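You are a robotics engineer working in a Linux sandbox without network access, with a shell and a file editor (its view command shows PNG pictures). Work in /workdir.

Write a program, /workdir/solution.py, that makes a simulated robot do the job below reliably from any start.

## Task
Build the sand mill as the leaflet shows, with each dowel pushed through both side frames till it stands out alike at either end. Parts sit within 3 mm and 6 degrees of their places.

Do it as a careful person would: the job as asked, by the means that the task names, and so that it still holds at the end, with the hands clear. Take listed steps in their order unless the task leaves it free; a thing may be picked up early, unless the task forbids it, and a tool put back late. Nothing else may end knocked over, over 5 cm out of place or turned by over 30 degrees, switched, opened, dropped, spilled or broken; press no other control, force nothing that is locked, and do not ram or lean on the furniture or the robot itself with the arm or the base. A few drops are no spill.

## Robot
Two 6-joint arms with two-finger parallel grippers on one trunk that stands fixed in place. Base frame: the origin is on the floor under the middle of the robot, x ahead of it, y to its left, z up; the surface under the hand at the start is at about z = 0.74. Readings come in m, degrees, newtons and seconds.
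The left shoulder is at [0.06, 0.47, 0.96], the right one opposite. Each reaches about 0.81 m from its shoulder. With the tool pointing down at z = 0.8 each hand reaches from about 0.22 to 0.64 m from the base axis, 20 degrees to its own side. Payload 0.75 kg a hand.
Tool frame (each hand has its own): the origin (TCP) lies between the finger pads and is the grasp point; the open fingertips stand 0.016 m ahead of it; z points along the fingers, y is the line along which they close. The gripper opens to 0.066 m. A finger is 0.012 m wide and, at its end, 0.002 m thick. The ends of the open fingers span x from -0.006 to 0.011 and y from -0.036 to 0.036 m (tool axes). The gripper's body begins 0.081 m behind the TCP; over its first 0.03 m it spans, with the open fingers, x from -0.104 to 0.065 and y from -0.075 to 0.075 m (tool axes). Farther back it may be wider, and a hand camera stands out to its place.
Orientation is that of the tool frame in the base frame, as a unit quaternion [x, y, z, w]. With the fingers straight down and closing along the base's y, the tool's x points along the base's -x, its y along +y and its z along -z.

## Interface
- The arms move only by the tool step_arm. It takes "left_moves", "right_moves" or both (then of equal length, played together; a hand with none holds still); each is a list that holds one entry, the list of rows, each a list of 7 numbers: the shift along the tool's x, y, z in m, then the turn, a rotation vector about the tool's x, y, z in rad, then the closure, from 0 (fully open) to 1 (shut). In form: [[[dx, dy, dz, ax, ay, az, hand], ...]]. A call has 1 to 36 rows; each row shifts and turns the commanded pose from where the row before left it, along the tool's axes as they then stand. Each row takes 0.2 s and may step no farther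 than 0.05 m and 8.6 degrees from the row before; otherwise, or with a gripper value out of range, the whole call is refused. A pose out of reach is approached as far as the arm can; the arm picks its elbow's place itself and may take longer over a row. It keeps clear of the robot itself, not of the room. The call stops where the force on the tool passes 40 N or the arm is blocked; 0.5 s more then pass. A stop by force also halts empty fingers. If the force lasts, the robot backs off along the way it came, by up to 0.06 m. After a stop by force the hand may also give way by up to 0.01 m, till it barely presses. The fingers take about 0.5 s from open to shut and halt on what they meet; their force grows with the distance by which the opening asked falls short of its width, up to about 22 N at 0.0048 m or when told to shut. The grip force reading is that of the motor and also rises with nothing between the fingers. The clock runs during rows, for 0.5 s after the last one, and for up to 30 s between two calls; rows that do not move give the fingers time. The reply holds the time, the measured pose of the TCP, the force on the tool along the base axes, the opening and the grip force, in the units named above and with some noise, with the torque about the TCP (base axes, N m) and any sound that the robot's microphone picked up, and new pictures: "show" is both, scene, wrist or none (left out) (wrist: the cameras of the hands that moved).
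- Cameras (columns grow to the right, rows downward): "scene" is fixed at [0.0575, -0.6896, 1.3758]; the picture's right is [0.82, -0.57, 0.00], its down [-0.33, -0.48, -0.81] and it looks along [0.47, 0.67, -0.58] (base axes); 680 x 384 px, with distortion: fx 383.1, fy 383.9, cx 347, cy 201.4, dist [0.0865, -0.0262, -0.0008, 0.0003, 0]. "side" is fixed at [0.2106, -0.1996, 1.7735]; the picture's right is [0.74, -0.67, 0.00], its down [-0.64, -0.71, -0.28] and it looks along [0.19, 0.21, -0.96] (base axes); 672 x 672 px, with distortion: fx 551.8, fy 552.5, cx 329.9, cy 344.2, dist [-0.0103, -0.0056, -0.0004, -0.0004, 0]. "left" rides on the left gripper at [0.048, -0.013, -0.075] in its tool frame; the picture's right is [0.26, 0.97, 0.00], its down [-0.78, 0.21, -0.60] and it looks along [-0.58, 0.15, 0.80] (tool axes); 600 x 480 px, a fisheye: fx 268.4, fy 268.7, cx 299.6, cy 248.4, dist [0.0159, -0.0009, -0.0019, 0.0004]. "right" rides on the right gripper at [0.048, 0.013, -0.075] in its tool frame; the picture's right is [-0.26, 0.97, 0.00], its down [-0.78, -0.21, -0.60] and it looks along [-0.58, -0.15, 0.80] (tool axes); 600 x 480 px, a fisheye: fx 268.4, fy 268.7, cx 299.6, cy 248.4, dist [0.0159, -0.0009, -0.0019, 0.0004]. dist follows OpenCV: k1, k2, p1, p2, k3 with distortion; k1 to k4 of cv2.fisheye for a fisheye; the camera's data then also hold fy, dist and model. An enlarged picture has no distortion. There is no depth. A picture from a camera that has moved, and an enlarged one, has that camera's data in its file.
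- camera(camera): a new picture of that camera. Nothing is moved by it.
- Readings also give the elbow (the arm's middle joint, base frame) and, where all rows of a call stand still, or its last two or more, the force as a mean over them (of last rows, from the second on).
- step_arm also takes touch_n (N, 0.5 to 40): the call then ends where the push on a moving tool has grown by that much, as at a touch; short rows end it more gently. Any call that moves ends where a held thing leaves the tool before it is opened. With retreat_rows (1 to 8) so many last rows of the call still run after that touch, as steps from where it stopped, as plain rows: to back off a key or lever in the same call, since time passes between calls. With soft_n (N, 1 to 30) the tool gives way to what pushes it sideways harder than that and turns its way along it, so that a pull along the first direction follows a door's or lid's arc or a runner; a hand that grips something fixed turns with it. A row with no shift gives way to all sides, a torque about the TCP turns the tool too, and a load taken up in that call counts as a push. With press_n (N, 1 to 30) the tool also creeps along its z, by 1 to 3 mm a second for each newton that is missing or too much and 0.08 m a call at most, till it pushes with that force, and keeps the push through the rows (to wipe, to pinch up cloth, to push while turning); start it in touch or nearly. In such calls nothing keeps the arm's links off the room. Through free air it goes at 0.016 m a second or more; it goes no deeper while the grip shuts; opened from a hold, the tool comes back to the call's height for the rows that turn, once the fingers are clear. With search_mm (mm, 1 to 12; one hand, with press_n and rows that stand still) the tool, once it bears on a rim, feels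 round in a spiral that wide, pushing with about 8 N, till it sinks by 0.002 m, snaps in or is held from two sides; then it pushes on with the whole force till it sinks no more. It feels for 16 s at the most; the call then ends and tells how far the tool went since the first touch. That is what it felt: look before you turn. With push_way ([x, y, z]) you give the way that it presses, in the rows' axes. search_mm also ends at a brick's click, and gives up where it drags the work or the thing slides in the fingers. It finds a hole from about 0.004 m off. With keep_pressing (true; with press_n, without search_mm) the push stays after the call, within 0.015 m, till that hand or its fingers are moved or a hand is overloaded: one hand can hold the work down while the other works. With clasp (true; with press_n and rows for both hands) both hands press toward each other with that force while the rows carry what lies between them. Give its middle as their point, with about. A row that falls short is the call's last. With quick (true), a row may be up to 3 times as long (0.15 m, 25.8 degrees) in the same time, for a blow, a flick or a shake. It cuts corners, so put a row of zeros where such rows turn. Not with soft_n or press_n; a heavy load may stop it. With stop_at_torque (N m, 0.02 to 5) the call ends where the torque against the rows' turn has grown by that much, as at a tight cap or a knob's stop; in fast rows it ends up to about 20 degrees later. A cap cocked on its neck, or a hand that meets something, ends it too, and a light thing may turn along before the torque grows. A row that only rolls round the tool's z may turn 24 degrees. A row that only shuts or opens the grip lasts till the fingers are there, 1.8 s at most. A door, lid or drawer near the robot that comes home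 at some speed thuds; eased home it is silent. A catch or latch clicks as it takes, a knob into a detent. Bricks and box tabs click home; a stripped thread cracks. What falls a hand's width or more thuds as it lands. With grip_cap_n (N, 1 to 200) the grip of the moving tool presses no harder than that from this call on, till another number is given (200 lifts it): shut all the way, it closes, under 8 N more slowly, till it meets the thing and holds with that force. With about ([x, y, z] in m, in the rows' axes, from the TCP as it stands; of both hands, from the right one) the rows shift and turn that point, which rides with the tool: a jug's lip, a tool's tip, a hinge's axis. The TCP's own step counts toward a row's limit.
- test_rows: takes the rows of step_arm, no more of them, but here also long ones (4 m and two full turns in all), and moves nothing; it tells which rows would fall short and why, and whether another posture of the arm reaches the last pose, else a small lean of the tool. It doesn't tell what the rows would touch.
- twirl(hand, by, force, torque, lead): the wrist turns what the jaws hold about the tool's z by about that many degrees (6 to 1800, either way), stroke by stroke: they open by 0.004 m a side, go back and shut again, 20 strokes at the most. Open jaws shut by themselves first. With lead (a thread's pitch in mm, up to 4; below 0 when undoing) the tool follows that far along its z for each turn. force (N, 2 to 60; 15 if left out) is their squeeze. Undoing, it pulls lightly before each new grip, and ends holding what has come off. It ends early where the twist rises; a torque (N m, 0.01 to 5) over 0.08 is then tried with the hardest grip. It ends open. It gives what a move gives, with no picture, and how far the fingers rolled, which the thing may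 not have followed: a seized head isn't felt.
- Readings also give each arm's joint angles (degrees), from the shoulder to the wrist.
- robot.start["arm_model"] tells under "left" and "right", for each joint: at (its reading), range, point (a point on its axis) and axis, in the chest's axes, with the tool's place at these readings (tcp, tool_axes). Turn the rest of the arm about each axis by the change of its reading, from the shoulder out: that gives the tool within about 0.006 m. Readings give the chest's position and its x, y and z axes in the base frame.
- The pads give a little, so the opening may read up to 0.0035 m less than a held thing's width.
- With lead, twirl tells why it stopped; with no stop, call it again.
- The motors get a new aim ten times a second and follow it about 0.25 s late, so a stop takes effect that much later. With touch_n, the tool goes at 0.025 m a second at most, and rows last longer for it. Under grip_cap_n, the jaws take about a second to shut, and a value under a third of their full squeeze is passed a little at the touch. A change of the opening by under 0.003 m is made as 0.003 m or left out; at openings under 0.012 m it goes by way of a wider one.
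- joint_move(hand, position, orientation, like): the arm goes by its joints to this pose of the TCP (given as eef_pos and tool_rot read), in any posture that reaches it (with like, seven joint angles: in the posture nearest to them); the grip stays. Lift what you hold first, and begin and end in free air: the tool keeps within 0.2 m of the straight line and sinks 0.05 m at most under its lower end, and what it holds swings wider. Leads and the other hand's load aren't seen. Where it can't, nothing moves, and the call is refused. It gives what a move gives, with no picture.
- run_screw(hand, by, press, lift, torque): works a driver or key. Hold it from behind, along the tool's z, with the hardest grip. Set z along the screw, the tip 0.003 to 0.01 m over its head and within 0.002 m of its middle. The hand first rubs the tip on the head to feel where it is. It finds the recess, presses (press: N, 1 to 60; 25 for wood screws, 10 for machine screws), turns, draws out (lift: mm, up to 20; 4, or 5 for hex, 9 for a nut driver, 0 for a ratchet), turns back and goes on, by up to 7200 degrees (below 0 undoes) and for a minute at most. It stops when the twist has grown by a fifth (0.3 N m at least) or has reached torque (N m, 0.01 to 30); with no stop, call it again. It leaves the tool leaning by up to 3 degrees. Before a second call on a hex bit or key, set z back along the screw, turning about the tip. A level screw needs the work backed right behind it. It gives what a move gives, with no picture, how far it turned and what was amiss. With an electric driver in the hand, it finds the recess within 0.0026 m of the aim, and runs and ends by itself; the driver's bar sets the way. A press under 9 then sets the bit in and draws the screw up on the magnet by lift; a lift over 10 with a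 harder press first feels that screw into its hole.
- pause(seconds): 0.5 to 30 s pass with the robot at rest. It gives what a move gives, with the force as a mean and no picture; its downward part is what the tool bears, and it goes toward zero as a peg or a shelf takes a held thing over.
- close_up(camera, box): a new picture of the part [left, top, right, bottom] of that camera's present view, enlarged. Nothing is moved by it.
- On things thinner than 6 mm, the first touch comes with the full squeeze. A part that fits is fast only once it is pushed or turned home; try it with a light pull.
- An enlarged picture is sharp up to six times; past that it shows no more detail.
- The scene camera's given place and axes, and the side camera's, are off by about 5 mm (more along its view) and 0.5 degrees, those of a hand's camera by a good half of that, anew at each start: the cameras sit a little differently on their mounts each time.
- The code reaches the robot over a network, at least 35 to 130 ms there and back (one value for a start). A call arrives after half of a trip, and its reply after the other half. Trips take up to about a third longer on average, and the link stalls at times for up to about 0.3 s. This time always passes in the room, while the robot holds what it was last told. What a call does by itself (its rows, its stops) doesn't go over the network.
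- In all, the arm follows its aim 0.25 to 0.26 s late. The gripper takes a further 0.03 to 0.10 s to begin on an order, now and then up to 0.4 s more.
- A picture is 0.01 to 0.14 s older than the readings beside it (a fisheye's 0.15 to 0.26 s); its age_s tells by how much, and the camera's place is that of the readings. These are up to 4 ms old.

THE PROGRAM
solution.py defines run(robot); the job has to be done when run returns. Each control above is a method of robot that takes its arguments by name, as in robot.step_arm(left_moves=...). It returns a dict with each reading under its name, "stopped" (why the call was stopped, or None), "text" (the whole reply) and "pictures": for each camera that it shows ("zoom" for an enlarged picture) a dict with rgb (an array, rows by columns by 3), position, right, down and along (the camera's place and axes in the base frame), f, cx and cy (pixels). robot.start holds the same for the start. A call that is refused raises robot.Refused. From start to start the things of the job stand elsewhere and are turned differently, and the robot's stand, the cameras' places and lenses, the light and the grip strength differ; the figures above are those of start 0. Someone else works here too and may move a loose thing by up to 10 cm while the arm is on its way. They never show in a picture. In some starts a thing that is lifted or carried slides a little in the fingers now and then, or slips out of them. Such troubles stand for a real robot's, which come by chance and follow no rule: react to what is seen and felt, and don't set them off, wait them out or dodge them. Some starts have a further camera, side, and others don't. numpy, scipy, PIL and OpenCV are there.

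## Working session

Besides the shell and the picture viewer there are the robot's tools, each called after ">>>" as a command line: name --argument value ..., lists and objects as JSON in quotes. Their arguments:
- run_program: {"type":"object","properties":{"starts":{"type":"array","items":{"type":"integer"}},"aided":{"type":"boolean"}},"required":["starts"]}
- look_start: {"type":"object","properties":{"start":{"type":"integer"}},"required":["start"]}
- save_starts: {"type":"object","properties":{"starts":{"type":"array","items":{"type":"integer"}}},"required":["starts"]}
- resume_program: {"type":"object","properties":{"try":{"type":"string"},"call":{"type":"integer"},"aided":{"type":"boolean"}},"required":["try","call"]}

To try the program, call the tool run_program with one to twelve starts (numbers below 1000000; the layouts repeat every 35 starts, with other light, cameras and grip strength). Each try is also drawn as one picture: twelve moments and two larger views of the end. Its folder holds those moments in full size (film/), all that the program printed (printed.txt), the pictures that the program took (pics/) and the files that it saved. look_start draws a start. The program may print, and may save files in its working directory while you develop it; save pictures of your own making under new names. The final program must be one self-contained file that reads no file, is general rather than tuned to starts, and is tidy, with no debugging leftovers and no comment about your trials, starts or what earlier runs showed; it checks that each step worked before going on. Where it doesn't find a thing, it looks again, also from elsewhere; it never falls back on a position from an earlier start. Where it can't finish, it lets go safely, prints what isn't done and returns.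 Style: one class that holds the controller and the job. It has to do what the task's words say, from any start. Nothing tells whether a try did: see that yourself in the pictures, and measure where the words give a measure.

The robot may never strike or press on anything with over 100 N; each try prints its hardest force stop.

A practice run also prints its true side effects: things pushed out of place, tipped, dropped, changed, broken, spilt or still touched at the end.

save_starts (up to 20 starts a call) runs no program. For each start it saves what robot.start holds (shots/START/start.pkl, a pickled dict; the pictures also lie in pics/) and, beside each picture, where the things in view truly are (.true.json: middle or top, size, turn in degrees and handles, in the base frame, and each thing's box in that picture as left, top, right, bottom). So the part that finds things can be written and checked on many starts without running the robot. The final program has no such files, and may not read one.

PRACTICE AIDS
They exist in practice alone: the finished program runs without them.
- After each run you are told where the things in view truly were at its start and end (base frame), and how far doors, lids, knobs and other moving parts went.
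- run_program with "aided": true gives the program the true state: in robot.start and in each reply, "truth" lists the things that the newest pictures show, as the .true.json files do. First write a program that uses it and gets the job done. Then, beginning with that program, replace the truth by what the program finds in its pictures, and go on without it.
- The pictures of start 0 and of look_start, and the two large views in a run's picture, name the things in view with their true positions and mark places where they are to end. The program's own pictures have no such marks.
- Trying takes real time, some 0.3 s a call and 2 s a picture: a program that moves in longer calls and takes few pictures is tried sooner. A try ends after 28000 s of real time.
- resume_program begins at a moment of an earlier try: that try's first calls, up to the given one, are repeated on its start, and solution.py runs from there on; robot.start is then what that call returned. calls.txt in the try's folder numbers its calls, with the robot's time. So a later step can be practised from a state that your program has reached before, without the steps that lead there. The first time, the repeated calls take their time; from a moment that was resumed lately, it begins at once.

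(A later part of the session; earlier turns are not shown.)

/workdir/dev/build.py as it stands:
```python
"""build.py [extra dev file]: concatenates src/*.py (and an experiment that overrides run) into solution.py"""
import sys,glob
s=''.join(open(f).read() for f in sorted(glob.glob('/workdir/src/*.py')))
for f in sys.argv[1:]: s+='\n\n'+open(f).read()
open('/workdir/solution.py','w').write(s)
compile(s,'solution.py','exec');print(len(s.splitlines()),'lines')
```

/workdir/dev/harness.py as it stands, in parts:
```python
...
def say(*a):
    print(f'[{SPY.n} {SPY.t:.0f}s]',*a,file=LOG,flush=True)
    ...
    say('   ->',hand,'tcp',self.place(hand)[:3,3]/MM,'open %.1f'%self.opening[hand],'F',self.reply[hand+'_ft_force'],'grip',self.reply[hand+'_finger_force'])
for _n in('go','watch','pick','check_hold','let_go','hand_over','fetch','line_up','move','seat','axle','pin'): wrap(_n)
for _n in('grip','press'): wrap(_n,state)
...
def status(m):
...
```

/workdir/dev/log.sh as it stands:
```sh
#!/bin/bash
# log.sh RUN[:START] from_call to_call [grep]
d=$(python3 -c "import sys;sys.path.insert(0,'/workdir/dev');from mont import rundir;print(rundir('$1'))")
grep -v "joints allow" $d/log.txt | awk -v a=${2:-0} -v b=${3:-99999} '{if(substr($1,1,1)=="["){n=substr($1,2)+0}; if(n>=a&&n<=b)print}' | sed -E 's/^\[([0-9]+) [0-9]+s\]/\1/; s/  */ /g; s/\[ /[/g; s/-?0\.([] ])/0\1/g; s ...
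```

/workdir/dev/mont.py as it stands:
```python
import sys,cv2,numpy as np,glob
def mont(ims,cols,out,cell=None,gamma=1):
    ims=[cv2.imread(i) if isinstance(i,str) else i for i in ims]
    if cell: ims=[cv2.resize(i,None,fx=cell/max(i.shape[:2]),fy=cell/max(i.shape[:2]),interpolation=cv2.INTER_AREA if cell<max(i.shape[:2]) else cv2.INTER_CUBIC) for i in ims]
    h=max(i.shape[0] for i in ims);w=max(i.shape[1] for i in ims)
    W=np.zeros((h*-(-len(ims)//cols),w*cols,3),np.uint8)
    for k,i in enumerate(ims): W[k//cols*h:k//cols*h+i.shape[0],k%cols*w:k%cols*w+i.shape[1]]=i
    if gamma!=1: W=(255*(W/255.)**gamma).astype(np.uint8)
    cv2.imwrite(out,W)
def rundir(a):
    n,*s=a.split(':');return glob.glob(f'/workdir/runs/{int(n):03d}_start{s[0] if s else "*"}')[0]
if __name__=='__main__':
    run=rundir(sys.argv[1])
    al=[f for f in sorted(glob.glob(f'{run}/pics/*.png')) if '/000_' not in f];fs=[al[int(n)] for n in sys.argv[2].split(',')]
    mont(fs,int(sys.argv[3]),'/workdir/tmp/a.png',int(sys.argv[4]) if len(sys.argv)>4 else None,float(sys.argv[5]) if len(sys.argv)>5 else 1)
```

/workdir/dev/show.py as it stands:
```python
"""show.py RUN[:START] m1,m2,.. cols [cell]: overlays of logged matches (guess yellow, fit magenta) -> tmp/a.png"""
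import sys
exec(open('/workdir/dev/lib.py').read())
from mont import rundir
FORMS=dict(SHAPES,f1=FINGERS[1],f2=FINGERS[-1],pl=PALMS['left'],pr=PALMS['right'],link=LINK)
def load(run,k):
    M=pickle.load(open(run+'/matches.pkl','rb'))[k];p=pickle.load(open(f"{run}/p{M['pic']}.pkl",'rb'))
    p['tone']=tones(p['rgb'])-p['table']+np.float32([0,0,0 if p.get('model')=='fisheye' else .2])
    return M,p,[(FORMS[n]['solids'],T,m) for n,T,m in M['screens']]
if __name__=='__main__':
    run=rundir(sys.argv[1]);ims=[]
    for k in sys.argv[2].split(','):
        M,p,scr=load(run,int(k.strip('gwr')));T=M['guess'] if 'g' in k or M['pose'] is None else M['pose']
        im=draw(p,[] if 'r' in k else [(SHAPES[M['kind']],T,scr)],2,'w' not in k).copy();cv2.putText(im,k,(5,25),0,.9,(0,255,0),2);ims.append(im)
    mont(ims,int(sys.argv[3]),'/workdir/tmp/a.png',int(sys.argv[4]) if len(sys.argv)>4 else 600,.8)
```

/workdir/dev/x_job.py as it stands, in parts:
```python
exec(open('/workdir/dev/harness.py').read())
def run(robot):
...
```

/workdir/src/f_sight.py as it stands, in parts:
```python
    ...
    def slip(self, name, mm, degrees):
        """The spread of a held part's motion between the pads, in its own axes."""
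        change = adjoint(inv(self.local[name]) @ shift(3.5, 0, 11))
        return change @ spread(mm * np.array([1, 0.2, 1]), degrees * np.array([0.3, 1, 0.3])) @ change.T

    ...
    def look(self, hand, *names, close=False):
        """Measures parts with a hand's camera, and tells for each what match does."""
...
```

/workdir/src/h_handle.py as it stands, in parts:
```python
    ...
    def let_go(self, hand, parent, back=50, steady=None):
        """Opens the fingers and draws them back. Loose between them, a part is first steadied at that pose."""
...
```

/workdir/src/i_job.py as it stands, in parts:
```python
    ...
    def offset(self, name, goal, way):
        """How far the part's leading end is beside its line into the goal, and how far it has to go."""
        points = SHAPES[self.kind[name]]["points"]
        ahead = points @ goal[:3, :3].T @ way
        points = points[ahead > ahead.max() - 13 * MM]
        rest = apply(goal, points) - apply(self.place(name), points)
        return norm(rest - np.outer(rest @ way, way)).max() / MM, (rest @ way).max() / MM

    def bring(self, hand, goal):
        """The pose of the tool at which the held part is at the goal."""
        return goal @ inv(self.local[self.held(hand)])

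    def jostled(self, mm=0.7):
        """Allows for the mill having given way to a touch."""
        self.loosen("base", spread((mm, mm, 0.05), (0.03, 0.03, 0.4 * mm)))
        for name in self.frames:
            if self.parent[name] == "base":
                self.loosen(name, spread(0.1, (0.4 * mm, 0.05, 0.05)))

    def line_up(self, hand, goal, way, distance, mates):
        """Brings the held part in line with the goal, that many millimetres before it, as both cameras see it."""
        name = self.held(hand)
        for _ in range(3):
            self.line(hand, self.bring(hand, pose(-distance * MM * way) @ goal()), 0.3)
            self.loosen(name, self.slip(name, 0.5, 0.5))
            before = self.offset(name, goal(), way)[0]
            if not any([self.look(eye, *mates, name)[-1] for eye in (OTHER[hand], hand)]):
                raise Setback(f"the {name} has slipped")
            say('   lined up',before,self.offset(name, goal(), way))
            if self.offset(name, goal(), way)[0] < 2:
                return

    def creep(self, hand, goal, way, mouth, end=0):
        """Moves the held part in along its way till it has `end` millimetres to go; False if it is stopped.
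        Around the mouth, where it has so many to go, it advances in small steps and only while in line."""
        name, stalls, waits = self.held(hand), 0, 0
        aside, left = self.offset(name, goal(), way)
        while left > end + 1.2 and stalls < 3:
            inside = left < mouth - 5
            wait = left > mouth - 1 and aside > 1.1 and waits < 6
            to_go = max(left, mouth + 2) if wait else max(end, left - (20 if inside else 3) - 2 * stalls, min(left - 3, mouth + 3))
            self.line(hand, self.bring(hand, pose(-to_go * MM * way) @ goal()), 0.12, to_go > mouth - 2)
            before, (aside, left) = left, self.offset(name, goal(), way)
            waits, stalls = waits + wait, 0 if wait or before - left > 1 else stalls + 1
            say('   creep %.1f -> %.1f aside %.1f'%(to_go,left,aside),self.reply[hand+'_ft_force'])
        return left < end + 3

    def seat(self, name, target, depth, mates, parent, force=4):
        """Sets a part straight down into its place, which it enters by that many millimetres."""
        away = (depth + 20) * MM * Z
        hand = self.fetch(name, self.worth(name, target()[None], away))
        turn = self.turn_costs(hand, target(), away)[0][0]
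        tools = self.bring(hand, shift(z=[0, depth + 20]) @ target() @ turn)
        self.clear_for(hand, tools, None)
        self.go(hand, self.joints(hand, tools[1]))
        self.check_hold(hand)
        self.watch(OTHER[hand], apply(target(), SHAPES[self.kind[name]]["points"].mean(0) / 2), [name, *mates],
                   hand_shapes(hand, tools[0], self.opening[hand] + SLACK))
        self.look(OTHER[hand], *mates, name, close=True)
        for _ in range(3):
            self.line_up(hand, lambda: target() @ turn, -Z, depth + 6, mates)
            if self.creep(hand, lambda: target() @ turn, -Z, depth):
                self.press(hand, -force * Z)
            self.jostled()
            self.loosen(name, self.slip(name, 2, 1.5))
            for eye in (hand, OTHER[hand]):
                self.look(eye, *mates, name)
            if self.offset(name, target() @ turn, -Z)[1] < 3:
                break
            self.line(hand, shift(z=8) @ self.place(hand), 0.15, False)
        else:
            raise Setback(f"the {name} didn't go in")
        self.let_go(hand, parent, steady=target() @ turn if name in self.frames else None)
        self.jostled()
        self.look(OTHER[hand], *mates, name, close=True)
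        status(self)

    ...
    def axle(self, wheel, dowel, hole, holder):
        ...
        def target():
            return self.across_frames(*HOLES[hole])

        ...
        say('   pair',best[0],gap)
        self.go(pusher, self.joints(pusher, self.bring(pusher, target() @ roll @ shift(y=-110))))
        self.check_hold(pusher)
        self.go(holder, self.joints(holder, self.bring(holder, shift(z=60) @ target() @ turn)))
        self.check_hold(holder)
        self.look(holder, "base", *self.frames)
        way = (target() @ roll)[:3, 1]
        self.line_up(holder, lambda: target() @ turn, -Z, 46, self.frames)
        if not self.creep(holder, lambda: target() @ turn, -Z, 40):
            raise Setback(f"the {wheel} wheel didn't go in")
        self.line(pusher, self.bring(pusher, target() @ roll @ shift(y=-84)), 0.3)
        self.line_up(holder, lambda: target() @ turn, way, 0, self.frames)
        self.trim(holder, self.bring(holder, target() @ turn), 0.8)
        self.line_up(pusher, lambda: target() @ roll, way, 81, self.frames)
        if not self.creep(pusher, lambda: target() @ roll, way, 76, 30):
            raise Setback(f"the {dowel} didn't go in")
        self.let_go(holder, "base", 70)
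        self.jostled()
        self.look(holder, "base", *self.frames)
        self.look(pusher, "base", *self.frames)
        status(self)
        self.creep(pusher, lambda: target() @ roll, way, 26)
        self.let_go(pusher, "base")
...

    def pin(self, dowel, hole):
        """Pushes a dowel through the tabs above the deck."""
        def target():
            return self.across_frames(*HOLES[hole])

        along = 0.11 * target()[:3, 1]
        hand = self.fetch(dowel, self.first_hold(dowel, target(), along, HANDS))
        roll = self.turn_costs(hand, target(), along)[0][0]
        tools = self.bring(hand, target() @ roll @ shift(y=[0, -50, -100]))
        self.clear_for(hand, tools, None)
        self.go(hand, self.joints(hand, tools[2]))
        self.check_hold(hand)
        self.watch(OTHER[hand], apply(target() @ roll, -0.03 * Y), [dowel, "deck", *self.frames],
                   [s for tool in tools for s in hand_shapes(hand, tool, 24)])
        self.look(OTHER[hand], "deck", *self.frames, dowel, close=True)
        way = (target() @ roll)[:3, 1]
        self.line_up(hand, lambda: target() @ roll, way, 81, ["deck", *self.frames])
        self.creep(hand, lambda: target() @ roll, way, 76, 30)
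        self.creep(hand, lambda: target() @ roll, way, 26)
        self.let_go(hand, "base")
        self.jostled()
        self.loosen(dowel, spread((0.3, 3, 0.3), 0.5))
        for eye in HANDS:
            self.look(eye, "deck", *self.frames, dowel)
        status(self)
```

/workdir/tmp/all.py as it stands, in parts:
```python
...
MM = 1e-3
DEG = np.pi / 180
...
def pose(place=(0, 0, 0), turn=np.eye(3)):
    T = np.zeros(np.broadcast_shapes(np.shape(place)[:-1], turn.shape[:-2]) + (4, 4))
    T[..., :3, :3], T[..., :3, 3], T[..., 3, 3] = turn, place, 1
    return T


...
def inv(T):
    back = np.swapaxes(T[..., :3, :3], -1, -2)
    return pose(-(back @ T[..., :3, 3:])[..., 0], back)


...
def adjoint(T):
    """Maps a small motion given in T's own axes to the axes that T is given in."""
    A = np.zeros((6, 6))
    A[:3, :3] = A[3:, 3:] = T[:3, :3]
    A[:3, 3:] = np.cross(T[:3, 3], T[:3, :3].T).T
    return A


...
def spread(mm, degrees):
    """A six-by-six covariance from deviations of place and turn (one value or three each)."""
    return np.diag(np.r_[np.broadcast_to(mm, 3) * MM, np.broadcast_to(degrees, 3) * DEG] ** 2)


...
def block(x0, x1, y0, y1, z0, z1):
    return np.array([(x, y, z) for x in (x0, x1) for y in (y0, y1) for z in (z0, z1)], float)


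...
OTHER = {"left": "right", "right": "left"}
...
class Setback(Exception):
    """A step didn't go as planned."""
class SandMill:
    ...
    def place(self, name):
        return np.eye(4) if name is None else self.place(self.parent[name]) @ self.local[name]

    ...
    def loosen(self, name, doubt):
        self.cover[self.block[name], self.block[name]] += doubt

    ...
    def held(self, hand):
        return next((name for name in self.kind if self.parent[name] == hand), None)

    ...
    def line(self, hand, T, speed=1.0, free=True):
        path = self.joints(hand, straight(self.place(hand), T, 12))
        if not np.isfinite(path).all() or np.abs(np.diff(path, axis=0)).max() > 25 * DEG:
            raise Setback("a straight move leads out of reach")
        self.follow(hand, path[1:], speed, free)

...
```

```bash
cd /workdir; dev/log.sh 27:3 178 260 | sed 's/np.float64//g' | grep -v "File\|~~\|self\.\|out=" | cut -c1-120
```

```text
181 m71 p58 r yellow 0.81 n106 s13 [-0.9 0.5 1.2 -0.4 -0.7 0.1]
182 m72 p59 rz yellow WIDE 0.70 n119 s18 [0.4 -0.5 0.6 -0.7 -0.9 0.5]
185 m73 p60 r yellow 0.87 n91 s2 [-0.2 0.2 0 0 -0.2 0.1]
186 trim right [0.6 1. -19.8 0 0.2 -0.2] -> [-0.5 -0.1 0.2 -0.2 0.1 -0.1]
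187 -> right tcp [561.33 -174.39 801.48] open 39.3 F [2.0, 1.3, -0.9] grip 25.6
188 check_hold right 2 3
189 m74 p61 r yellow 0.81 n84 s0 [-0.5 0.1 -0.2 0.2 -0.6 -0.2]
189 pair 0.4849697752425362 0.03319217322201145
192 check_hold left
193 m75 p62 l dowel 1 0.90 n90 s2 [1.5 0.4 -0.4 -0.6 0 -1.1]
195 check_hold right
196 m76 p63 r yellow 0.81 n84 s0 [0 0 0 -0.1 0 0 ]
197 m77 p64 r base: False 0.37 n84 s0 [-0.1 -0.1 0.1 0 0 0.1]
197 m78 p64 r frame 1 0.84 n236 s2 [0.2 -0.2 0 -0.3 -0.1 -0.1]
197 m79 p64 r frame 2 0.73 n131 s10 [-1. 0.1 0.1 -0.2 -0.5 0.1]
197 line_up right 46 ['frame 1', 'frame 2']
199 m80 p65 l frame 1 0.55 n95 s7 [-0.5 -1.2 2. 0 0.2 0.1]
199 m81 p65 l frame 2 0.83 n295 s11 [0.8 -0.8 0 -0.4 0.1 0 ]
199 m82 p65 l yellow 0.81 n20 s1 [0.2 0.1 0.5 -0.1 0 -0.2]
200 m83 p66 r frame 1 0.78 n231 s2 [0.4 0 0 -0.1 -0.1 0 ]
200 m84 p66 r frame 2 0.69 n149 s4 [-0.4 0 0.1 0 -0.1 -0.1]
200 m85 p66 r yellow 0.80 n84 s1 [-0.1 0 -0.3 0.1 0.1 0.1]
200 lined up 1.4407749601602224 ((1.3283963134588754), (47.96959873890594))
201 creep 48.0 -> 48.3 aside 1.0 [2.7, 2.7, -0.9]
202 creep 45.3 -> 44.0 aside 1.5 [0.2, -1.6, 0.2]
203 creep 44.0 -> 43.8 aside 1.4 [1.6, 1.7, -1.2]
204 creep 43.8 -> 44.0 aside 0.2 [2.4, 3.0, -0.9]
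205 creep 41.0 -> 39.2 aside 1.5 [-1.5, -1.7, 0.3]
206 creep 42.0 -> 45.3 aside 1.2 [-0.2, 0.5, -2.0]
207 creep 45.3 -> 46.0 aside 0.7 [-0.5, -1.0, -1.1]
208 creep 43.0 -> 43.5 aside 1.6 [1.1, 0.4, 1.0]
209 creep 43.5 -> 45.0 aside 0.3 [3.6, 4.2, -2.3]
210 creep 42.0 -> 41.1 aside 0.4 [-0.2, 0.7, -0.2]
211 creep 38.1 -> 37.1 aside 0.3 [1.1, 0.2, 0.7]
212 creep 34.1 -> 32.3 aside 1.4 [-2.0, -3.5, 0.5]
213 creep 29.3 -> 30.4 aside 0.5 [1.3, 1.1, 0.2]
214 creep 27.4 -> 26.3 aside 1.6 [0.2, -0.5, -1.3]
215 creep 23.3 -> 23.8 aside 0.5 [0.4, -0.2, 0.0]
216 creep 20.8 -> 22.3 aside 0.8 [-0.2, 0.7, 0.9]
217 creep 19.3 -> 20.3 aside 1.0 [0.3, -0.2, 0.9]
218 creep 17.3 -> 18.4 aside 1.2 [0.7, -0.2, 0.1]
219 creep 15.4 -> 17.4 aside 1.3 [0.9, -0.2, 0.4]
220 creep 14.4 -> 17.1 aside 1.0 [0.1, 0.2, -0.3]
221 creep 14.1 -> 15.5 aside 0.7 [0.5, 1.1, 0.3]
222 creep 12.5 -> 12.1 aside 0.4 [-0.4, -0.4, 1.3]
223 creep 9.1 -> 9.5 aside 0.2 [-1.0, -1.0, 0.5]
224 creep 6.5 -> 8.0 aside 0.7 [1.7, 2.0, 0.3]
225 creep 5.0 -> 4.8 aside 0.5 [-0.1, -0.1, 0.7]
226 creep 1.8 -> 3.3 aside 0.1 [0.8, 0.9, 1.1]
227 creep 0.3 -> 0.8 aside 0.4 [0.5, 0.6, 0.3]
228 line_up right 0 ['frame 1', 'frame 2']
230 m86 p67 l frame 1 0.78 n57 s2 [0.3 0.4 -0.4 0.1 0 0 ]
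230 m87 p67 l frame 2 0.81 n306 s5 [0.3 -0.4 0 -0.3 0.2 0.1]
230 m88 p67 l yellow 0.58 n51 s9 [1.1 -1. 1. 0.2 0.3 0.1]
231 m89 p68 r frame 1 0.73 n225 s10 [-0.3 0.4 0.4 -0.2 -0.3 0.2]
231 m90 p68 r frame 2 0.62 n152 s3 [-0.1 0.4 -0.1 0.1 0.1 -0.1]
231 m91 p68 r yellow 0.72 n84 s6 [-0.7 0 -0.2 -0.1 0.2 0 ]
231 lined up 0.8898662697454013 ((1.8472832795623246), (-0.15137471053674112))
235 trim right [0 -0.2 -1.6 0.1 -0.4 -0.3] -> [-0.5 0.2 -0.8 -0.2 0 0.2]
235 line_up left 81 ['frame 1', 'frame 2']
237 m92 p69 r frame 1 0.79 n221 s5 [-0.1 0 0.3 -0.1 -0.3 0.2]
237 m93 p69 r frame 2 0.66 n148 s1 [-0.2 0.2 0 0.1 0 0 ]
237 m94 p69 r dowel 1 0.87 n91 s19 [-0.1 -2.9 0.3 -0.2 -0.1 0.2]
238 m95 p70 l frame 1 0.75 n63 s4 [-0.5 0.3 0 0.1 0.1 -0.1]
238 m96 p70 l frame 2 0.80 n309 s4 [0.1 -0.3 0 -0.3 0.1 0 ]
238 m97 p70 l dowel 1 0.81 n89 s2 [0.3 0.1 -0.1 0 0 -0.5]
238 lined up 1.0741537289666456 ((1.3148937462739492), (83.11583592030496))
239 creep 83.1 -> 82.6 aside 0.5 [-2.5, 1.2, 0.6]
240 creep 79.6 -> 79.1 aside 1.2 [-1.9, 1.4, 1.5]
241 creep 79.1 -> 78.5 aside 2.1 [-0.6, 0.3, 0.5]
242 creep 78.5 -> 79.3 aside 1.1 [1.9, -1.2, 0.3]
243 creep 79.3 -> 79.3 aside 1.1 [1.4, -1.1, 0.0]
244 creep 79.3 -> 79.3 aside 1.1 [1.5, -0.4, 0.1]
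245 creep 79.3 -> 78.1 aside 0.4 [1.8, -0.7, -0.5]
246 creep 75.1 -> 75.2 aside 1.6 [-2.8, 2.4, 1.2]
247 creep 72.2 -> 70.8 aside 0.8 [-0.8, 0.9, 1.0]
248 creep 67.8 -> 68.6 aside 0.2 [-2.5, 1.7, 2.4]
249 creep 65.6 -> 67.1 aside 0.6 [-2.2, 1.9, 0.0]
250 creep 64.1 -> 66.4 aside 1.0 [-2.1, 2.5, 1.1]
251 creep 63.4 -> 66.1 aside 1.0 [-2.0, 2.9, 2.0]
252 creep 63.1 -> 66.0 aside 1.3 [-1.7, 2.8, 2.0]
252 Traceback (most recent call last):
 ('a1',lambda:m.axle('yellow','dowel 1','low axle','right')),
 raise Setback(f"the {dowel} didn't go in")
<run_path>.Setback: the dowel 1 didn't go in
```

```bash
cd /workdir && python3 dev/show.py 27:3 75w,94w,97w,91w 2 900
```

```text
(no output)
```

View /workdir/tmp/a.png

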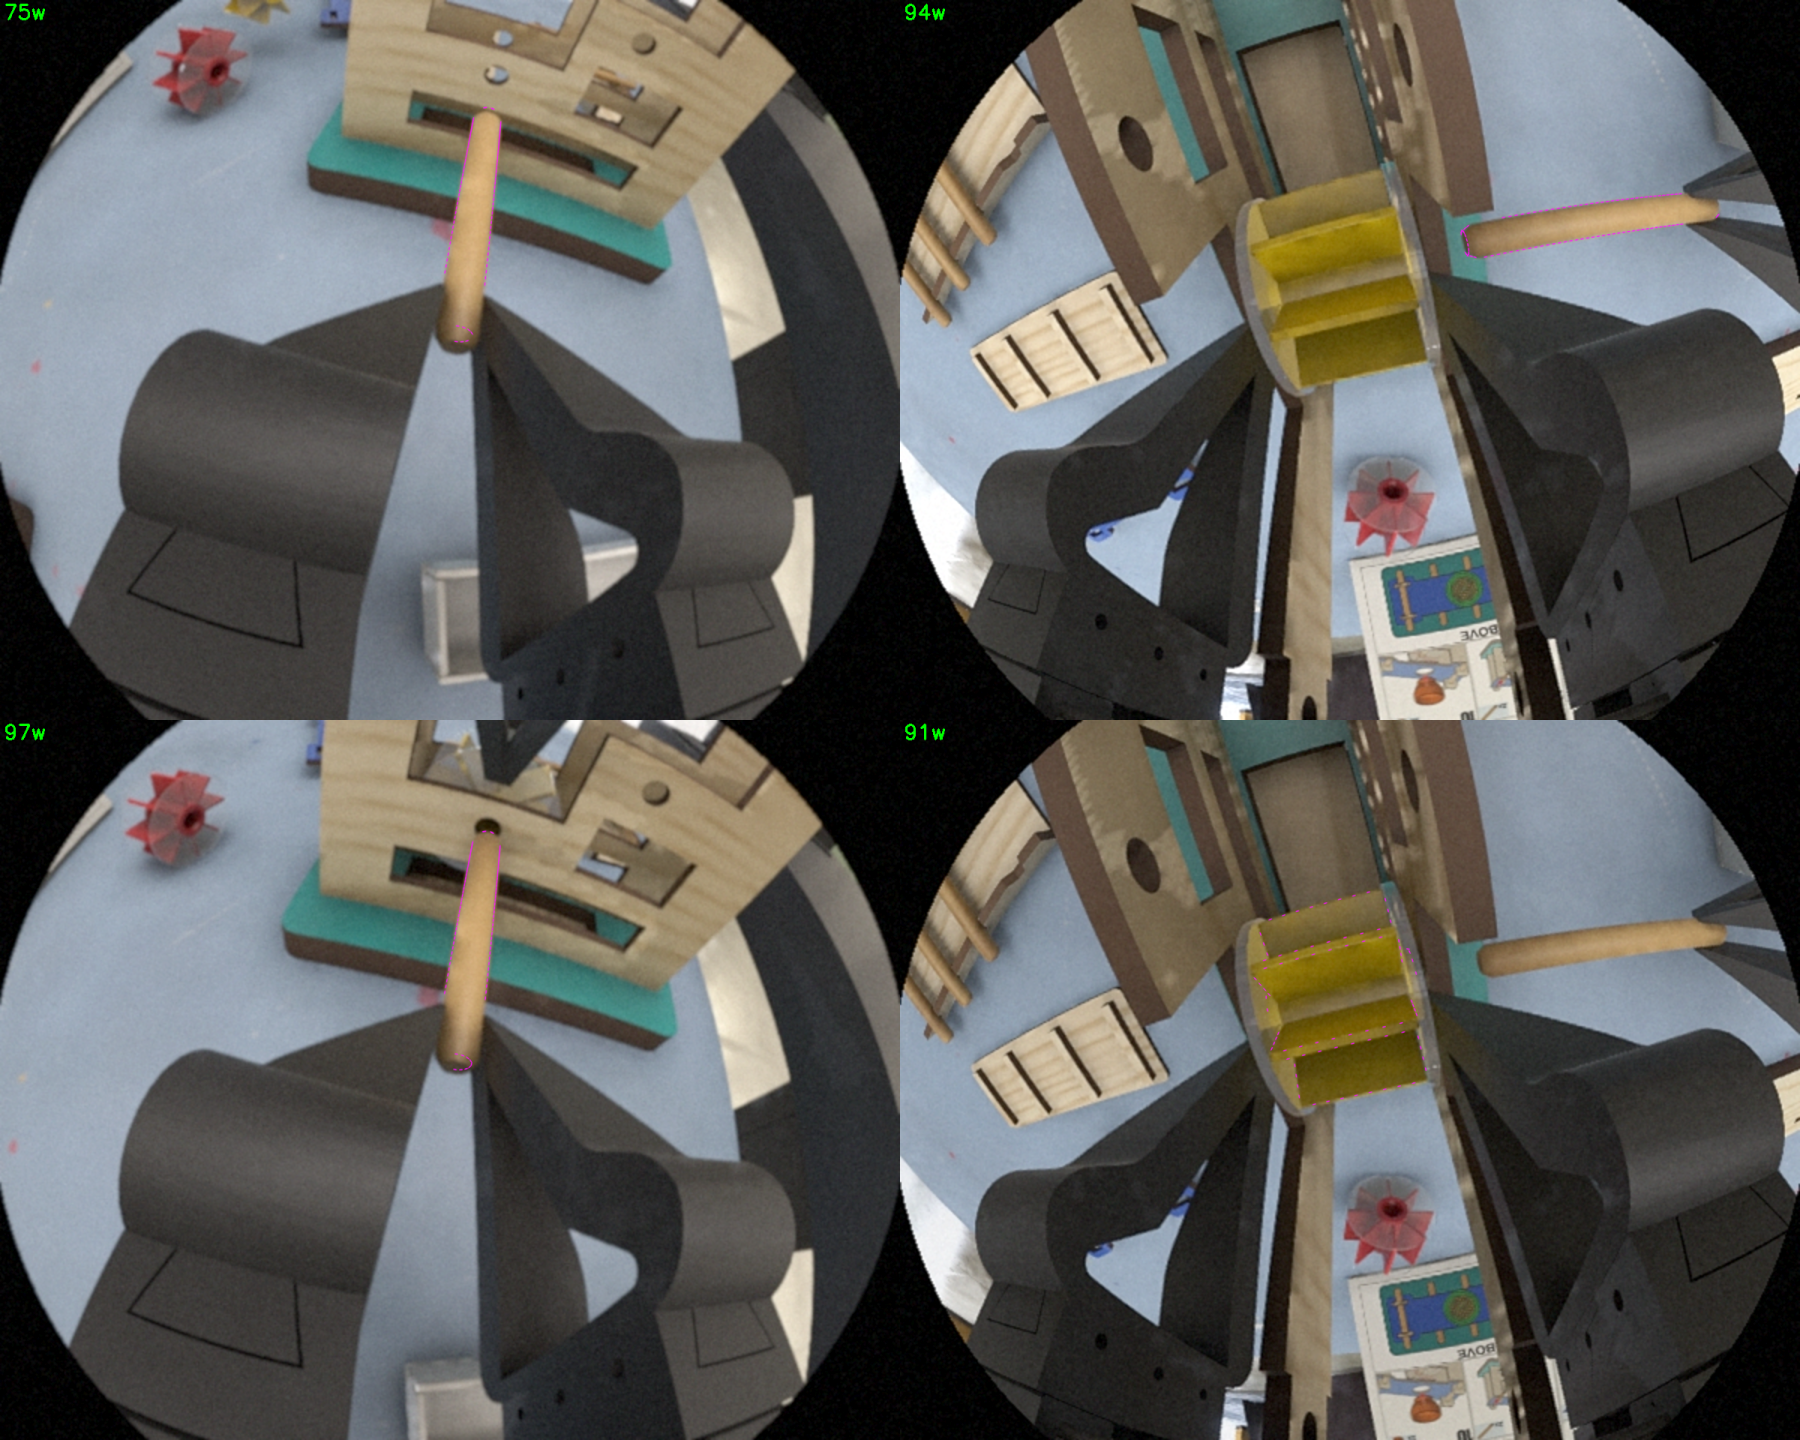

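```bash
cd /workdir && python3 - <<'E'
p='src/i_job.py';s=open(p).read()
a=s.index('    def jostled(');b=s.index('    def line_up(')
s=s[:a]+'''    def jostled(self, mm=0.7, lean=0.3):
        """Allows for the mill having given way to a touch: it slides, and its frames lean in their slots."""
        self.loosen("base", spread((mm, mm, 0.05), (0.03, 0.03, 0.4 * mm)))
        together, coupled = np.zeros(len(self.cover)), self.parent["deck"] == "base"
        for name in self.kind:
            if self.parent[name] == "base" and name != "tray":
                motion = np.r_[0, 0, 0, X] if name in self.frames else np.r_[-Y * self.local[name][2, 3], 0, 0, 0]
                together[self.block[name]] = own = adjoint(inv(self.local[name])) @ motion * lean * DEG
                self.loosen(name, spread(0.1, 0.05) + np.outer(own, own) * (0.02 if coupled else 0.5))
        self.cover += np.outer(together, together)

'''+s[b:]
a=s.index('    def creep(');b=s.index('    def seat(')
s=s[:a]+'''    def creep(self, hand, goal, way, mouths, end=0):
        """Moves the held part in along its way till it has `end` millimetres to go; False if it is stopped.
        Around each mouth, where it has so many to go, it advances in small steps, and enters only in line."""
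        name, stalls, waits = self.held(hand), 0, 0
        aside, left = self.offset(name, goal(), way)
        while left > end + 1.2 and stalls < 3:
            mouth = max([m for m in mouths if m < left + 4], default=-np.inf)
            wait = mouth == mouths[0] and mouth - 1 < left < mouth + 6 and aside > 1.1 and waits < 6
            to_go = max(left, mouth + 2) if wait else max(end, left - 14, min(left - 3, mouth + 3)) - 3 * stalls
            self.line(hand, self.bring(hand, pose(-to_go * MM * way) @ goal()), 0.12, to_go > mouths[0] - 2 and not stalls)
            before, (aside, left) = left, self.offset(name, goal(), way)
            waits, stalls = waits + wait, 0 if wait or before - left > 1 else stalls + 1
            say('   creep %.1f -> %.1f aside %.1f'%(to_go,left,aside),self.reply[hand+'_ft_force'])
        return left < end + 3

'''+s[b:]
s=s.replace("self.creep(hand, lambda: target() @ turn, -Z, depth)","self.creep(hand, lambda: target() @ turn, -Z, [depth])")
s=s.replace("self.creep(holder, lambda: target() @ turn, -Z, 40)","self.creep(holder, lambda: target() @ turn, -Z, [40])")
s=s.replace("self.creep(pusher, lambda: target() @ roll, way, 76, 30)","self.creep(pusher, lambda: target() @ roll, way, [76, 68], 32)")
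a=s.index('        self.jostled()\n        self.look(holder, "base", *self.frames)');b=s.index('    def pin(')
s=s[:a]+'''        self.loosen(wheel, spread((1, 2, 1), (1, 15, 1)))
        self.push_home(pusher, lambda: target() @ roll, hole, ["base", *self.frames])

    def push_home(self, hand, goal, hole, mates):
        """Pushes a dowel on through the far frame till it stands out alike. The frames lean as it drags them
        along; it draws them back upright."""
        name, way = self.held(hand), goal()[:3, 1]
        for _ in range(6):
            self.jostled(1.5, 2)
            self.loosen(name, spread(1, 1))
            for eye in (OTHER[hand], hand):
                self.look(eye, *mates, name)
            left = self.offset(name, goal(), way)[1]
            say('   push_home',self.offset(name, goal(), way));status(self)
            if left < 1.2:
                break
            if 22 < left < 29:
                self.line_up(hand, goal, way, 31, mates)
            self.creep(hand, goal, way, [26], 14 * (left > 22))
        else:
            raise Setback(f"the {name} didn't go through")
        lean = (inv(self.place("base")) @ goal())[1, 3]
        self.line(hand, pose(-lean * self.place("base")[:3, 1]) @ self.bring(hand, goal()), 0.1, False)
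        self.let_go(hand, "base")
        self.jostled(1, 3)
        self.loosen(name, spread((0.3, 2, 0.3), 0.5))
        for eye in (OTHER[hand], hand):
            self.look(eye, *mates, name)
        status(self)

'''+s[b:]
a=s.index('        self.creep(hand, lambda: target() @ roll, way, 76, 30)')
s=s[:a]+'''        self.creep(hand, lambda: target() @ roll, way, [76], 32)
        self.push_home(hand, lambda: target() @ roll, hole, ["base", "deck", *self.frames])
'''
open(p,'w').write(s)
p='src/f_sight.py';s=open(p).read()
s=s.replace("degrees * np.array([0.3, 1, 0.3])","degrees * np.array([0.5, 1, 0.5])")
open(p,'w').write(s)
p='dev/harness.py';s=open(p).read()
s=s.replace("'line_up','move'","'line_up','push_home','move'")
open(p,'w').write(s)
E
sed -i "s/ | cut -c1-170/ | sed 's\/np.float64\/\/g; s\/\\\\(\\\\.[0-9][0-9]\\\\)[0-9]*\/\\\\1\/g' | grep -vE '^ ' | cut -c1-\${W:-150}/" dev/log.sh; cat dev/log.sh | tail -1; python3 dev/build.py dev/x_job.py
```

```text
grep -v "joints allow" $d/log.txt | awk -v a=${2:-0} -v b=${3:-99999} '{if(substr($1,1,1)=="["){n=substr($1,2)+0}; if(n>=a&&n<=b)print}' | sed -E 's/^\[([0-9]+) [0-9]+s\]/\1/; s/  */ /g; s/\[ /[/g; s/-?0\.([] ])/0\1/g; s/: True//; s/ sur / s/; s/ n / n/; s/ sh / /' | grep -E "${4:-.}" | grep -vE "^[0-9]+ go " | sed 's/np.float64//g; s/\(\.[0-9][0-9]\)[0-9]*/\1/g' | grep -vE '^ ' | cut -c1-${W:-150}
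1585 lines
```

>>> run_program --starts '[3,38]' --aided true

```text
start 3: the program ran to its end; ended at 59 s after 31 calls; force stops 0; side effects: none; picture: runs/028_start3/film.png
truly, at the start (base frame, m): mill base middle [0.363, -0.075, 0.749], turned -1.0 degrees; catch tray middle [0.322, 0.147, 0.753], turned 10.0 degrees; side frame middle [0.616, 0.26, 0.836], turned -89.0 degrees; side frame middle [0.562, 0.259, 0.836], turned -89.0 degrees; paddle wheel middle [0.442, 0.037, 0.768], turned -67.0 degrees; paddle wheel middle [0.568, -0.096, 0.768], turned 69.0 degrees; dowel middle [0.269, -0.219, 0.755], turned -75.0 degrees; dowel middle [0.28, -0.261, 0.755], turned -75.0 degrees; dowel middle [0.292, -0.304, 0.755], turned -75.0 degrees; dowel middle [0.303, -0.346, 0.755], turned -75.0 degrees; top deck middle [0.524, -0.309, 0.755], turned -69.0 degrees; sand hopper middle [0.364, 0.425, 0.762], turned -180.0 degrees; sand sieve middle [0.441, 0.375, 0.75], turned -111.0 degrees; dowel rest middle [0.286, -0.282, 0.748], turned -75.0 degrees; wheel cradle middle [0.405, -0.27, 0.745], turned -90.0 degrees; frame rack middle [0.589, 0.26, 0.749], turned -89.0 degrees
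truly, at the end (base frame, m): mill base middle [0.363, -0.075, 0.749], turned -1.0 degrees; catch tray middle [0.322, 0.147, 0.753], turned 10.0 degrees; side frame middle [0.616, 0.26, 0.836], turned -89.0 degrees; side frame middle [0.562, 0.259, 0.836], turned -89.0 degrees; paddle wheel middle [0.441, 0.035, 0.769], turned -68.0 degrees; paddle wheel middle [0.568, -0.096, 0.768], turned 69.0 degrees; dowel middle [0.269, -0.219, 0.755], turned -75.0 degrees; dowel middle [0.28, -0.261, 0.755], turned -75.0 degrees; dowel middle [0.292, -0.304, 0.755], turned -75.0 degrees; dowel middle [0.303, -0.346, 0.755], turned -75.0 degrees; top deck middle [0.524, -0.309, 0.755], turned -69.0 degrees; sand hopper middle [0.364, 0.425, 0.762], turned -180.0 degrees; sand sieve middle [0.441, 0.375, 0.75], turned -111.0 degrees; frame rack middle [0.589, 0.26, 0.749], turned -89.0 degrees; wheel cradle middle [0.405, -0.27, 0.745], turned -90.0 degrees; leaflet middle [0.767, 0.06, 0.873], turned -87.0 degrees
saved init call 10 t 30.1
saved wheels call 18 t 39.0
FAILED Setback('the arm stopped: stopped in row 7 (right hand): the held thing left the tool; the commanded pose is now the measured one')

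start 38: the program ran to its end; ended at 348 s after 249 calls; force stops 0; side effects: sand mill dowel is still touched; picture: runs/028_start38/film.png
truly, at the start (base frame, m): mill base middle [0.363, -0.075, 0.749], turned -1.0 degrees; catch tray middle [0.322, 0.147, 0.753], turned 10.0 degrees; side frame middle [0.616, 0.26, 0.836], turned -89.0 degrees; side frame middle [0.562, 0.259, 0.836], turned -89.0 degrees; paddle wheel middle [0.442, 0.037, 0.768], turned -67.0 degrees; paddle wheel middle [0.568, -0.096, 0.768], turned 69.0 degrees; dowel middle [0.269, -0.219, 0.755], turned -75.0 degrees; dowel middle [0.28, -0.261, 0.755], turned -75.0 degrees; dowel middle [0.292, -0.304, 0.755], turned -75.0 degrees; dowel middle [0.303, -0.346, 0.755], turned -75.0 degrees; top deck middle [0.524, -0.309, 0.755], turned -69.0 degrees; sand hopper middle [0.364, 0.425, 0.762], turned -180.0 degrees; sand sieve middle [0.441, 0.375, 0.75], turned -111.0 degrees; wheel cradle middle [0.405, -0.27, 0.745], turned -90.0 degrees; dowel rest middle [0.286, -0.282, 0.748], turned -75.0 degrees; deck rest middle [0.524, -0.309, 0.746], turned -69.0 degrees
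truly, at the end (base frame, m): mill base middle [0.366, -0.082, 0.749], turned -5.0 degrees; catch tray middle [0.322, 0.147, 0.753], turned 10.0 degrees; side frame middle [0.363, -0.112, 0.836], turned -5.0 degrees; side frame middle [0.369, -0.063, 0.837], turned -5.0 degrees; paddle wheel middle [0.39, -0.089, 0.812], turned -8.0 degrees; paddle wheel middle [0.568, -0.096, 0.768], turned 69.0 degrees; dowel middle [0.39, -0.087, 0.812], turned 4.0 degrees; dowel middle [0.281, -0.263, 0.755], turned -75.0 degrees; dowel middle [0.292, -0.306, 0.755], turned -75.0 degrees; dowel middle [0.304, -0.348, 0.755], turned -75.0 degrees; top deck middle [0.524, -0.309, 0.755], turned -69.0 degrees; sand hopper middle [0.364, 0.425, 0.762], turned -180.0 degrees; sand sieve middle [0.441, 0.375, 0.75], turned -111.0 degrees; wheel cradle middle [0.405, -0.27, 0.745], turned -90.0 degrees; dowel rest middle [0.286, -0.284, 0.748], turned -75.0 degrees; deck rest middle [0.524, -0.309, 0.746], turned -69.0 degrees
saved init call 10 t 30.9
saved wheels call 18 t 40.5
saved yellow call 42 t 75.6
saved f1 call 86 t 135.1
saved f2 call 131 t 196.8
FAILED Setback("the dowel 1 didn't go through")
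```

```bash
cd /workdir && dev/log.sh 28:3 18 40; dev/log.sh 28:38 188 260
```

```text
18 m5 p8 rz red 0.64 n156 s15 [0.6 0.7 0.3 0.1 -0.9 -0.2]
18 SAVED wheels
18 move yellow
18 fetch yellow
18 pick right yellow 0
18 grip right yellow 0
22 m6 p9 r yellow 0.82 n94 s1 [0.1 2.8 0.6 0 -0.2 0 ]
23 m7 p10 rz yellow 0.84 n110 s5 [0.3 0.2 0 -0.1 0.4 0.2]
26 m8 p11 r yellow 0.83 n92 s0 [0.1 0 -0.2 0 0 0 ]
29 trim right [0.1 0.1 -20.3 0.2 0.1 0.2] -> [1. 0.2 0.3 -0.1 0 -0.1]
30 -> right tcp [450.79 17.34 792.32] open 39.3 F [4.0, 2.3, -0.7] grip 26.0
31 TEXT stopped in row 7 (right hand): the held thing left the tool; the commanded pose is now the measured one stopped in row 7 (right hand): the hel
31 Traceback (most recent call last):
<run_path>.Setback: the arm stopped: stopped in row 7 (right hand): the held thing left the tool; the commanded pose is now the measured one
188 creep 35.1 -> 34.2 aside 0.4 [0.7, -0.1, 0.3]
189 creep 20.2 -> 20.0 aside 0.5 [0.7, -0.1, 0.7]
190 creep 6.0 -> 6.0 aside 0.3 [-0.1, 0.1, 0.5]
191 creep 0.0 -> -0.1 aside 0.5 [0.6, 0.0, 0.5]
192 line_up right 0 ['frame 1', 'frame 2']
194 m78 p63 l frame 1 0.77 n62 s4 [-0.4 0.5 -0.5 0.1 0.1 -0.1]
194 m79 p63 l frame 2 0.83 n307 s4 [0.1 -0.4 0.1 -0.3 0 0.1]
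194 m80 p63 l yellow 0.60 n41 s1 [-0.2 -0.2 0.6 0 0.1 0.1]
195 m81 p64 r frame 1 0.70 n235 s5 [-0.5 -0.1 0 0.1 -0.2 0.1]
195 m82 p64 r frame 2 0.52 n175 s1 [-0.1 0.2 0 0.1 0 -0.1]
195 m83 p64 r yellow 0.69 n82 s8 [0.5 0.1 -0.6 0.1 -0.3 -0.1]
195 lined up 0.79 ((0.46), (0.09))
196 trim right [0.4 0.1 0 0.2 0.1 -0.1] -> [0.2 0.3 -0.3 0.1 0 0.1]
196 line_up left 81 ['frame 1', 'frame 2']
198 m84 p65 r frame 1 0.69 n244 s4 [-0.2 -0.2 0 0 -0.1 0.1]
198 m85 p65 r frame 2 0.49 n165 s0 [0 0 0 0 -0.1 0 ]
198 m86 p65 r dowel 1 0.84 n84 s8 [0.1 -1. 0 -0.7 0 0.6]
199 m87 p66 l frame 1 0.83 n58 s1 [-0.1 0.1 0 0 0.1 0 ]
199 m88 p66 l frame 2 0.82 n304 s4 [0.2 -0.2 0.1 -0.2 0 0.1]
199 m89 p66 l dowel 1 0.82 n91 s2 [0 0.2 0.2 0.2 0 0 ]
199 lined up 2.24 ((1.50), (81.63))
200 creep 81.6 -> 82.1 aside 2.0 [-0.1, -0.3, 0.3]
201 creep 79.0 -> 79.4 aside 1.8 [-1.8, 1.0, 1.5]
202 creep 79.4 -> 79.0 aside 0.7 [1.1, -0.2, 0.6]
203 creep 76.0 -> 76.4 aside 1.9 [-2.3, 1.5, 0.3]
204 creep 78.0 -> 77.5 aside 1.7 [2.7, -1.3, 0.2]
205 creep 78.0 -> 77.6 aside 1.9 [-0.1, 0.1, 1.3]
206 creep 78.0 -> 78.3 aside 0.6 [0.3, 0.1, 0.8]
207 creep 75.3 -> 74.9 aside 0.5 [-1.0, 2.6, 1.0]
208 creep 71.9 -> 71.9 aside 1.2 [-2.1, 2.7, 1.0]
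209 creep 68.9 -> 69.4 aside 0.7 [-1.2, 2.2, 1.0]
210 creep 66.4 -> 67.2 aside 0.4 [-2.9, 1.9, 0.7]
211 creep 64.2 -> 65.2 aside 0.7 [-1.5, 1.8, 0.6]
212 creep 62.2 -> 63.4 aside 0.6 [-0.9, 1.5, 1.8]
213 creep 49.4 -> 50.6 aside 0.5 [-1.2, 2.5, 0.8]
214 creep 36.6 -> 37.1 aside 0.8 [-1.8, 2.1, 2.0]
215 creep 32.0 -> 31.6 aside 0.7 [-1.7, 3.0, 1.2]
215 let_go right base 70
217 push_home left low axle ['base', 'frame 1', 'frame 2']
218 m90 p67 r base 0.51 n107 s0 [0 0.2 0.1 0 0 0 ]
218 m91 p67 r frame 1 0.84 n295 s1 [0.2 0.1 0 0.2 0.1 0 ]
218 m92 p67 r frame 2 0.76 n219 s1 [-0.1 -0.1 0.1 0 0 -0.1]
218 m93 p67 r dowel 1 0.83 n38 s1 [0.5 -1.1 -0.4 -0.3 0 0.1]
219 m94 p68 l base 0.81 n41 s2 [0.4 0.5 0.2 0.1 0.1 0.2]
219 m95 p68 l frame 1 0.68 n125 s13 [-0.9 -0.1 -0.1 0 -0.1 0.3]
219 m96 p68 l frame 2 0.80 n335 s8 [0.5 -0.3 -0.3 -0.3 0.1 0 ]
219 m97 p68 l dowel 1 0.73 n44 s5 [0.6 -0.6 0.4 0.3 0 1.1]
219 push_home ((0.64), (33.13))
219 STATUS frame 2 [-0.1 24.8 -0.3] lean -0.2 yellow [25.3 0.8 55. ]
220 TRUTH frame [0 -25. 78.] t0 frame [1. 24. 78.] t0 wheel [25. 0 54.] dowel [24. 32. 54.]
221 creep 29.0 -> 29.5 aside 1.1 [-0.3, 0.2, 0.6]
222 creep 26.5 -> 27.0 aside 1.8 [-2.0, 2.0, 0.8]
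223 creep 28.0 -> 27.2 aside 0.9 [2.7, -3.2, 0.6]
224 creep 24.2 -> 24.8 aside 1.0 [-1.9, 3.4, 0.3]
225 creep 21.8 -> 22.1 aside 1.1 [-2.3, 2.4, 1.0]
226 creep 19.1 -> 20.3 aside 1.2 [-3.1, 3.2, -0.8]
227 creep 14.0 -> 14.7 aside 1.1 [-2.9, 3.1, 0.0]
228 m98 p70 r base: False 0.37 n130 s1 [0.5 -1.5 0.1 0 0 -0.3]
228 m99 p70 r frame 1 0.73 n344 s4 [0.3 -1.8 -1.2 3.2 0 -0.2]
228 m100 p70 r frame 2 0.90 n191 s1 [0.3 0.1 0.5 1.1 0.1 -0.2]
228 m101 p70 r dowel 1 0.86 n27 s1 [0.8 -0.3 -0.2 0.3 0 0 ]
229 m102 p71 l base 0.67 n18 s3 [0.4 0.6 0.2 0 0 0 ]
229 m103 p71 l frame 1 WIDE 0.73 n128 s2 [-2.4 -1.4 0.6 0.6 -0.1 0.5]
229 m104 p71 l frame 2 0.76 n313 s13 [0.2 -0.1 -1.1 -0.2 0 0.1]
229 m105 p71 l dowel 1 0.71 n30 s3 [-0.4 0.4 0.7 0.1 0 -0.3]
229 push_home ((3.01), (20.34))
229 STATUS frame 2 [-0.1 24.8 0.6] lean 2.9 yellow [25.3 -1.6 54.9]
230 TRUTH frame [0 -29. 78.] t3 frame [1. 21. 78.] t3 wheel [24. -5. 54.] dowel [25. 16. 54.]
231 creep 6.3 -> 7.0 aside 2.5 [-0.9, 2.7, 0.4]
232 creep 0.0 -> 1.1 aside 3.2 [-3.1, 3.5, -0.5]
233 m106 p73 r base: False 0.35 n117 s22 [1.5 -4.7 -0.1 0 0 -2.1]
233 m107 p73 r frame 1 WIDE 0.75 n315 s5 [3.2 -3.6 0.2 -0.6 -0.1 -2.7]
233 m108 p73 r frame 2 0.88 n189 s19 [1.8 -3.1 0.4 0.7 -0.1 -2.1]
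233 m109 p73 r dowel 1 0.80 n27 s0 [-0.1 -0.1 -0.2 -0.3 0 0.3]
234 m110 p74 l base 0.62 n20 s1 [0 0 0.3 0 0.1 0.1]
234 m111 p74 l frame 1 0.62 n142 s20 [-1.5 -0.1 0.1 0.3 -0.1 0.5]
234 m112 p74 l frame 2 0.80 n255 s9 [0.1 0 -0.9 -0.1 -0.1 -0.1]
234 m113 p74 l dowel 1: None
234 push_home ((1.80), (6.14))
234 STATUS frame 2 [-0.1 24.8 0.5] lean 3.3 yellow [25.2 -1.8 54.9]
235 TRUTH frame [0 -29. 78.] t3 frame [0 21. 78.] t3 wheel [23. -5. 54.] dowel [24. 3. 54.]
236 creep 0.0 -> 1.4 aside 1.5 [-2.7, 3.1, 0.4]
237 creep 0.0 -> 0.9 aside 1.1 [-2.7, 3.5, -0.4]
238 m114 p76 r base 0.49 n94 s2 [-0.7 -1.5 0 0 0 -0.7]
238 m115 p76 r frame 1 0.79 n283 s6 [0.8 0.3 -0.1 -0.3 -0.1 -0.1]
238 m116 p76 r frame 2 0.88 n198 s0 [0.1 0.1 0.1 0.1 0 -0.1]
238 m117 p76 r dowel 1 0.80 n29 s0 [-0.1 -0.1 -0.2 0 0 0.3]
239 m118 p77 l base 0.67 n18 s1 [0.3 0.2 0.2 0 0 0 ]
239 m119 p77 l frame 1 0.73 n145 s22 [-0.9 -0.3 0.5 0.4 -0.2 0.3]
239 m120 p77 l frame 2 0.78 n244 s7 [0.7 0.1 0.1 -0.1 -0.2 -0.1]
239 m121 p77 l dowel 1: None
239 push_home ((0.33), (2.37))
239 STATUS frame 2 [0.2 24.8 0.5] lean 3.3 yellow [25.2 -1.7 54.9]
240 TRUTH frame [-1. -29. 79.] t3 frame [0 20 79.] t3 wheel [23. -4. 55.] dowel [24. -1. 55.]
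241 creep 0.0 -> 1.1 aside 1.1 [-2.3, 2.4, -0.2]
242 m122 p79 r base 0.53 n86 s2 [-0.1 -1.4 0 0 0 -0.5]
242 m123 p79 r frame 1 0.81 n275 s15 [1. 0.3 -0.3 -0.2 0.2 -0.2]
242 m124 p79 r frame 2 0.88 n201 s0 [0 -0.2 0 0.1 0 0 ]
242 m125 p79 r dowel 1 0.83 n28 s0 [0.2 0.4 -0.1 -0.2 0 0.3]
243 m126 p80 l base 0.73 n18 s3 [0.1 0.6 0 0 0 0 ]
243 m127 p80 l frame 1 0.72 n141 s10 [-0.7 0 -0.2 0.3 0.1 0.3]
243 m128 p80 l frame 2 0.79 n243 s6 [0.4 0.2 -0.4 -0.1 0.2 -0.1]
243 m129 p80 l dowel 1: None
243 push_home ((0.88), (2.14))
243 STATUS frame 2 [0.4 24.8 0.3] lean 3.3 yellow [25.3 -1.8 54.9]
244 TRUTH frame [0 -29. 78.] t3 frame [-1. 20 78.] t3 wheel [23. -4. 54.] dowel [23. -1. 54.]
245 creep 0.0 -> 1.1 aside 1.0 [-3.0, 2.9, 0.5]
246 m130 p82 r base 0.52 n85 s0 [-0.3 -0.7 0.1 0 0 -0.2]
246 m131 p82 r frame 1 0.80 n275 s9 [0.8 0.2 -0.2 -0.1 0.2 -0.2]
246 m132 p82 r frame 2 0.86 n202 s1 [0 -0.2 0.1 0.2 0 0.1]
246 m133 p82 r dowel 1 0.79 n27 s0 [0.1 0 0.1 0.1 0 0.1]
247 m134 p83 l base: None
247 m135 p83 l frame 1 0.74 n143 s6 [-0.5 -0.1 0 0.3 0.1 0.2]
247 m136 p83 l frame 2 0.79 n247 s11 [0.6 0.3 0.1 0 0.3 -0.1]
247 m137 p83 l dowel 1: None
247 push_home ((0.74), (1.84))
247 STATUS frame 2 [0.6 24.8 0.3] lean 3.5 yellow [25.3 -1.9 54.9]
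248 TRUTH frame [0 -30 78.] t3 frame [0 20 79.] t4 wheel [24. -5. 54.] dowel [24. -2. 54.]
249 creep 0.0 -> 0.4 aside 1.1 [-4.3, 2.9, 1.1]
249 Traceback (most recent call last):
<run_path>.Setback: the dowel 1 didn't go through
```

```bash
cd /workdir
python3 dev/show.py 28:38 106w,107w,111w,109w 2 900
```

```text
(no output)
```

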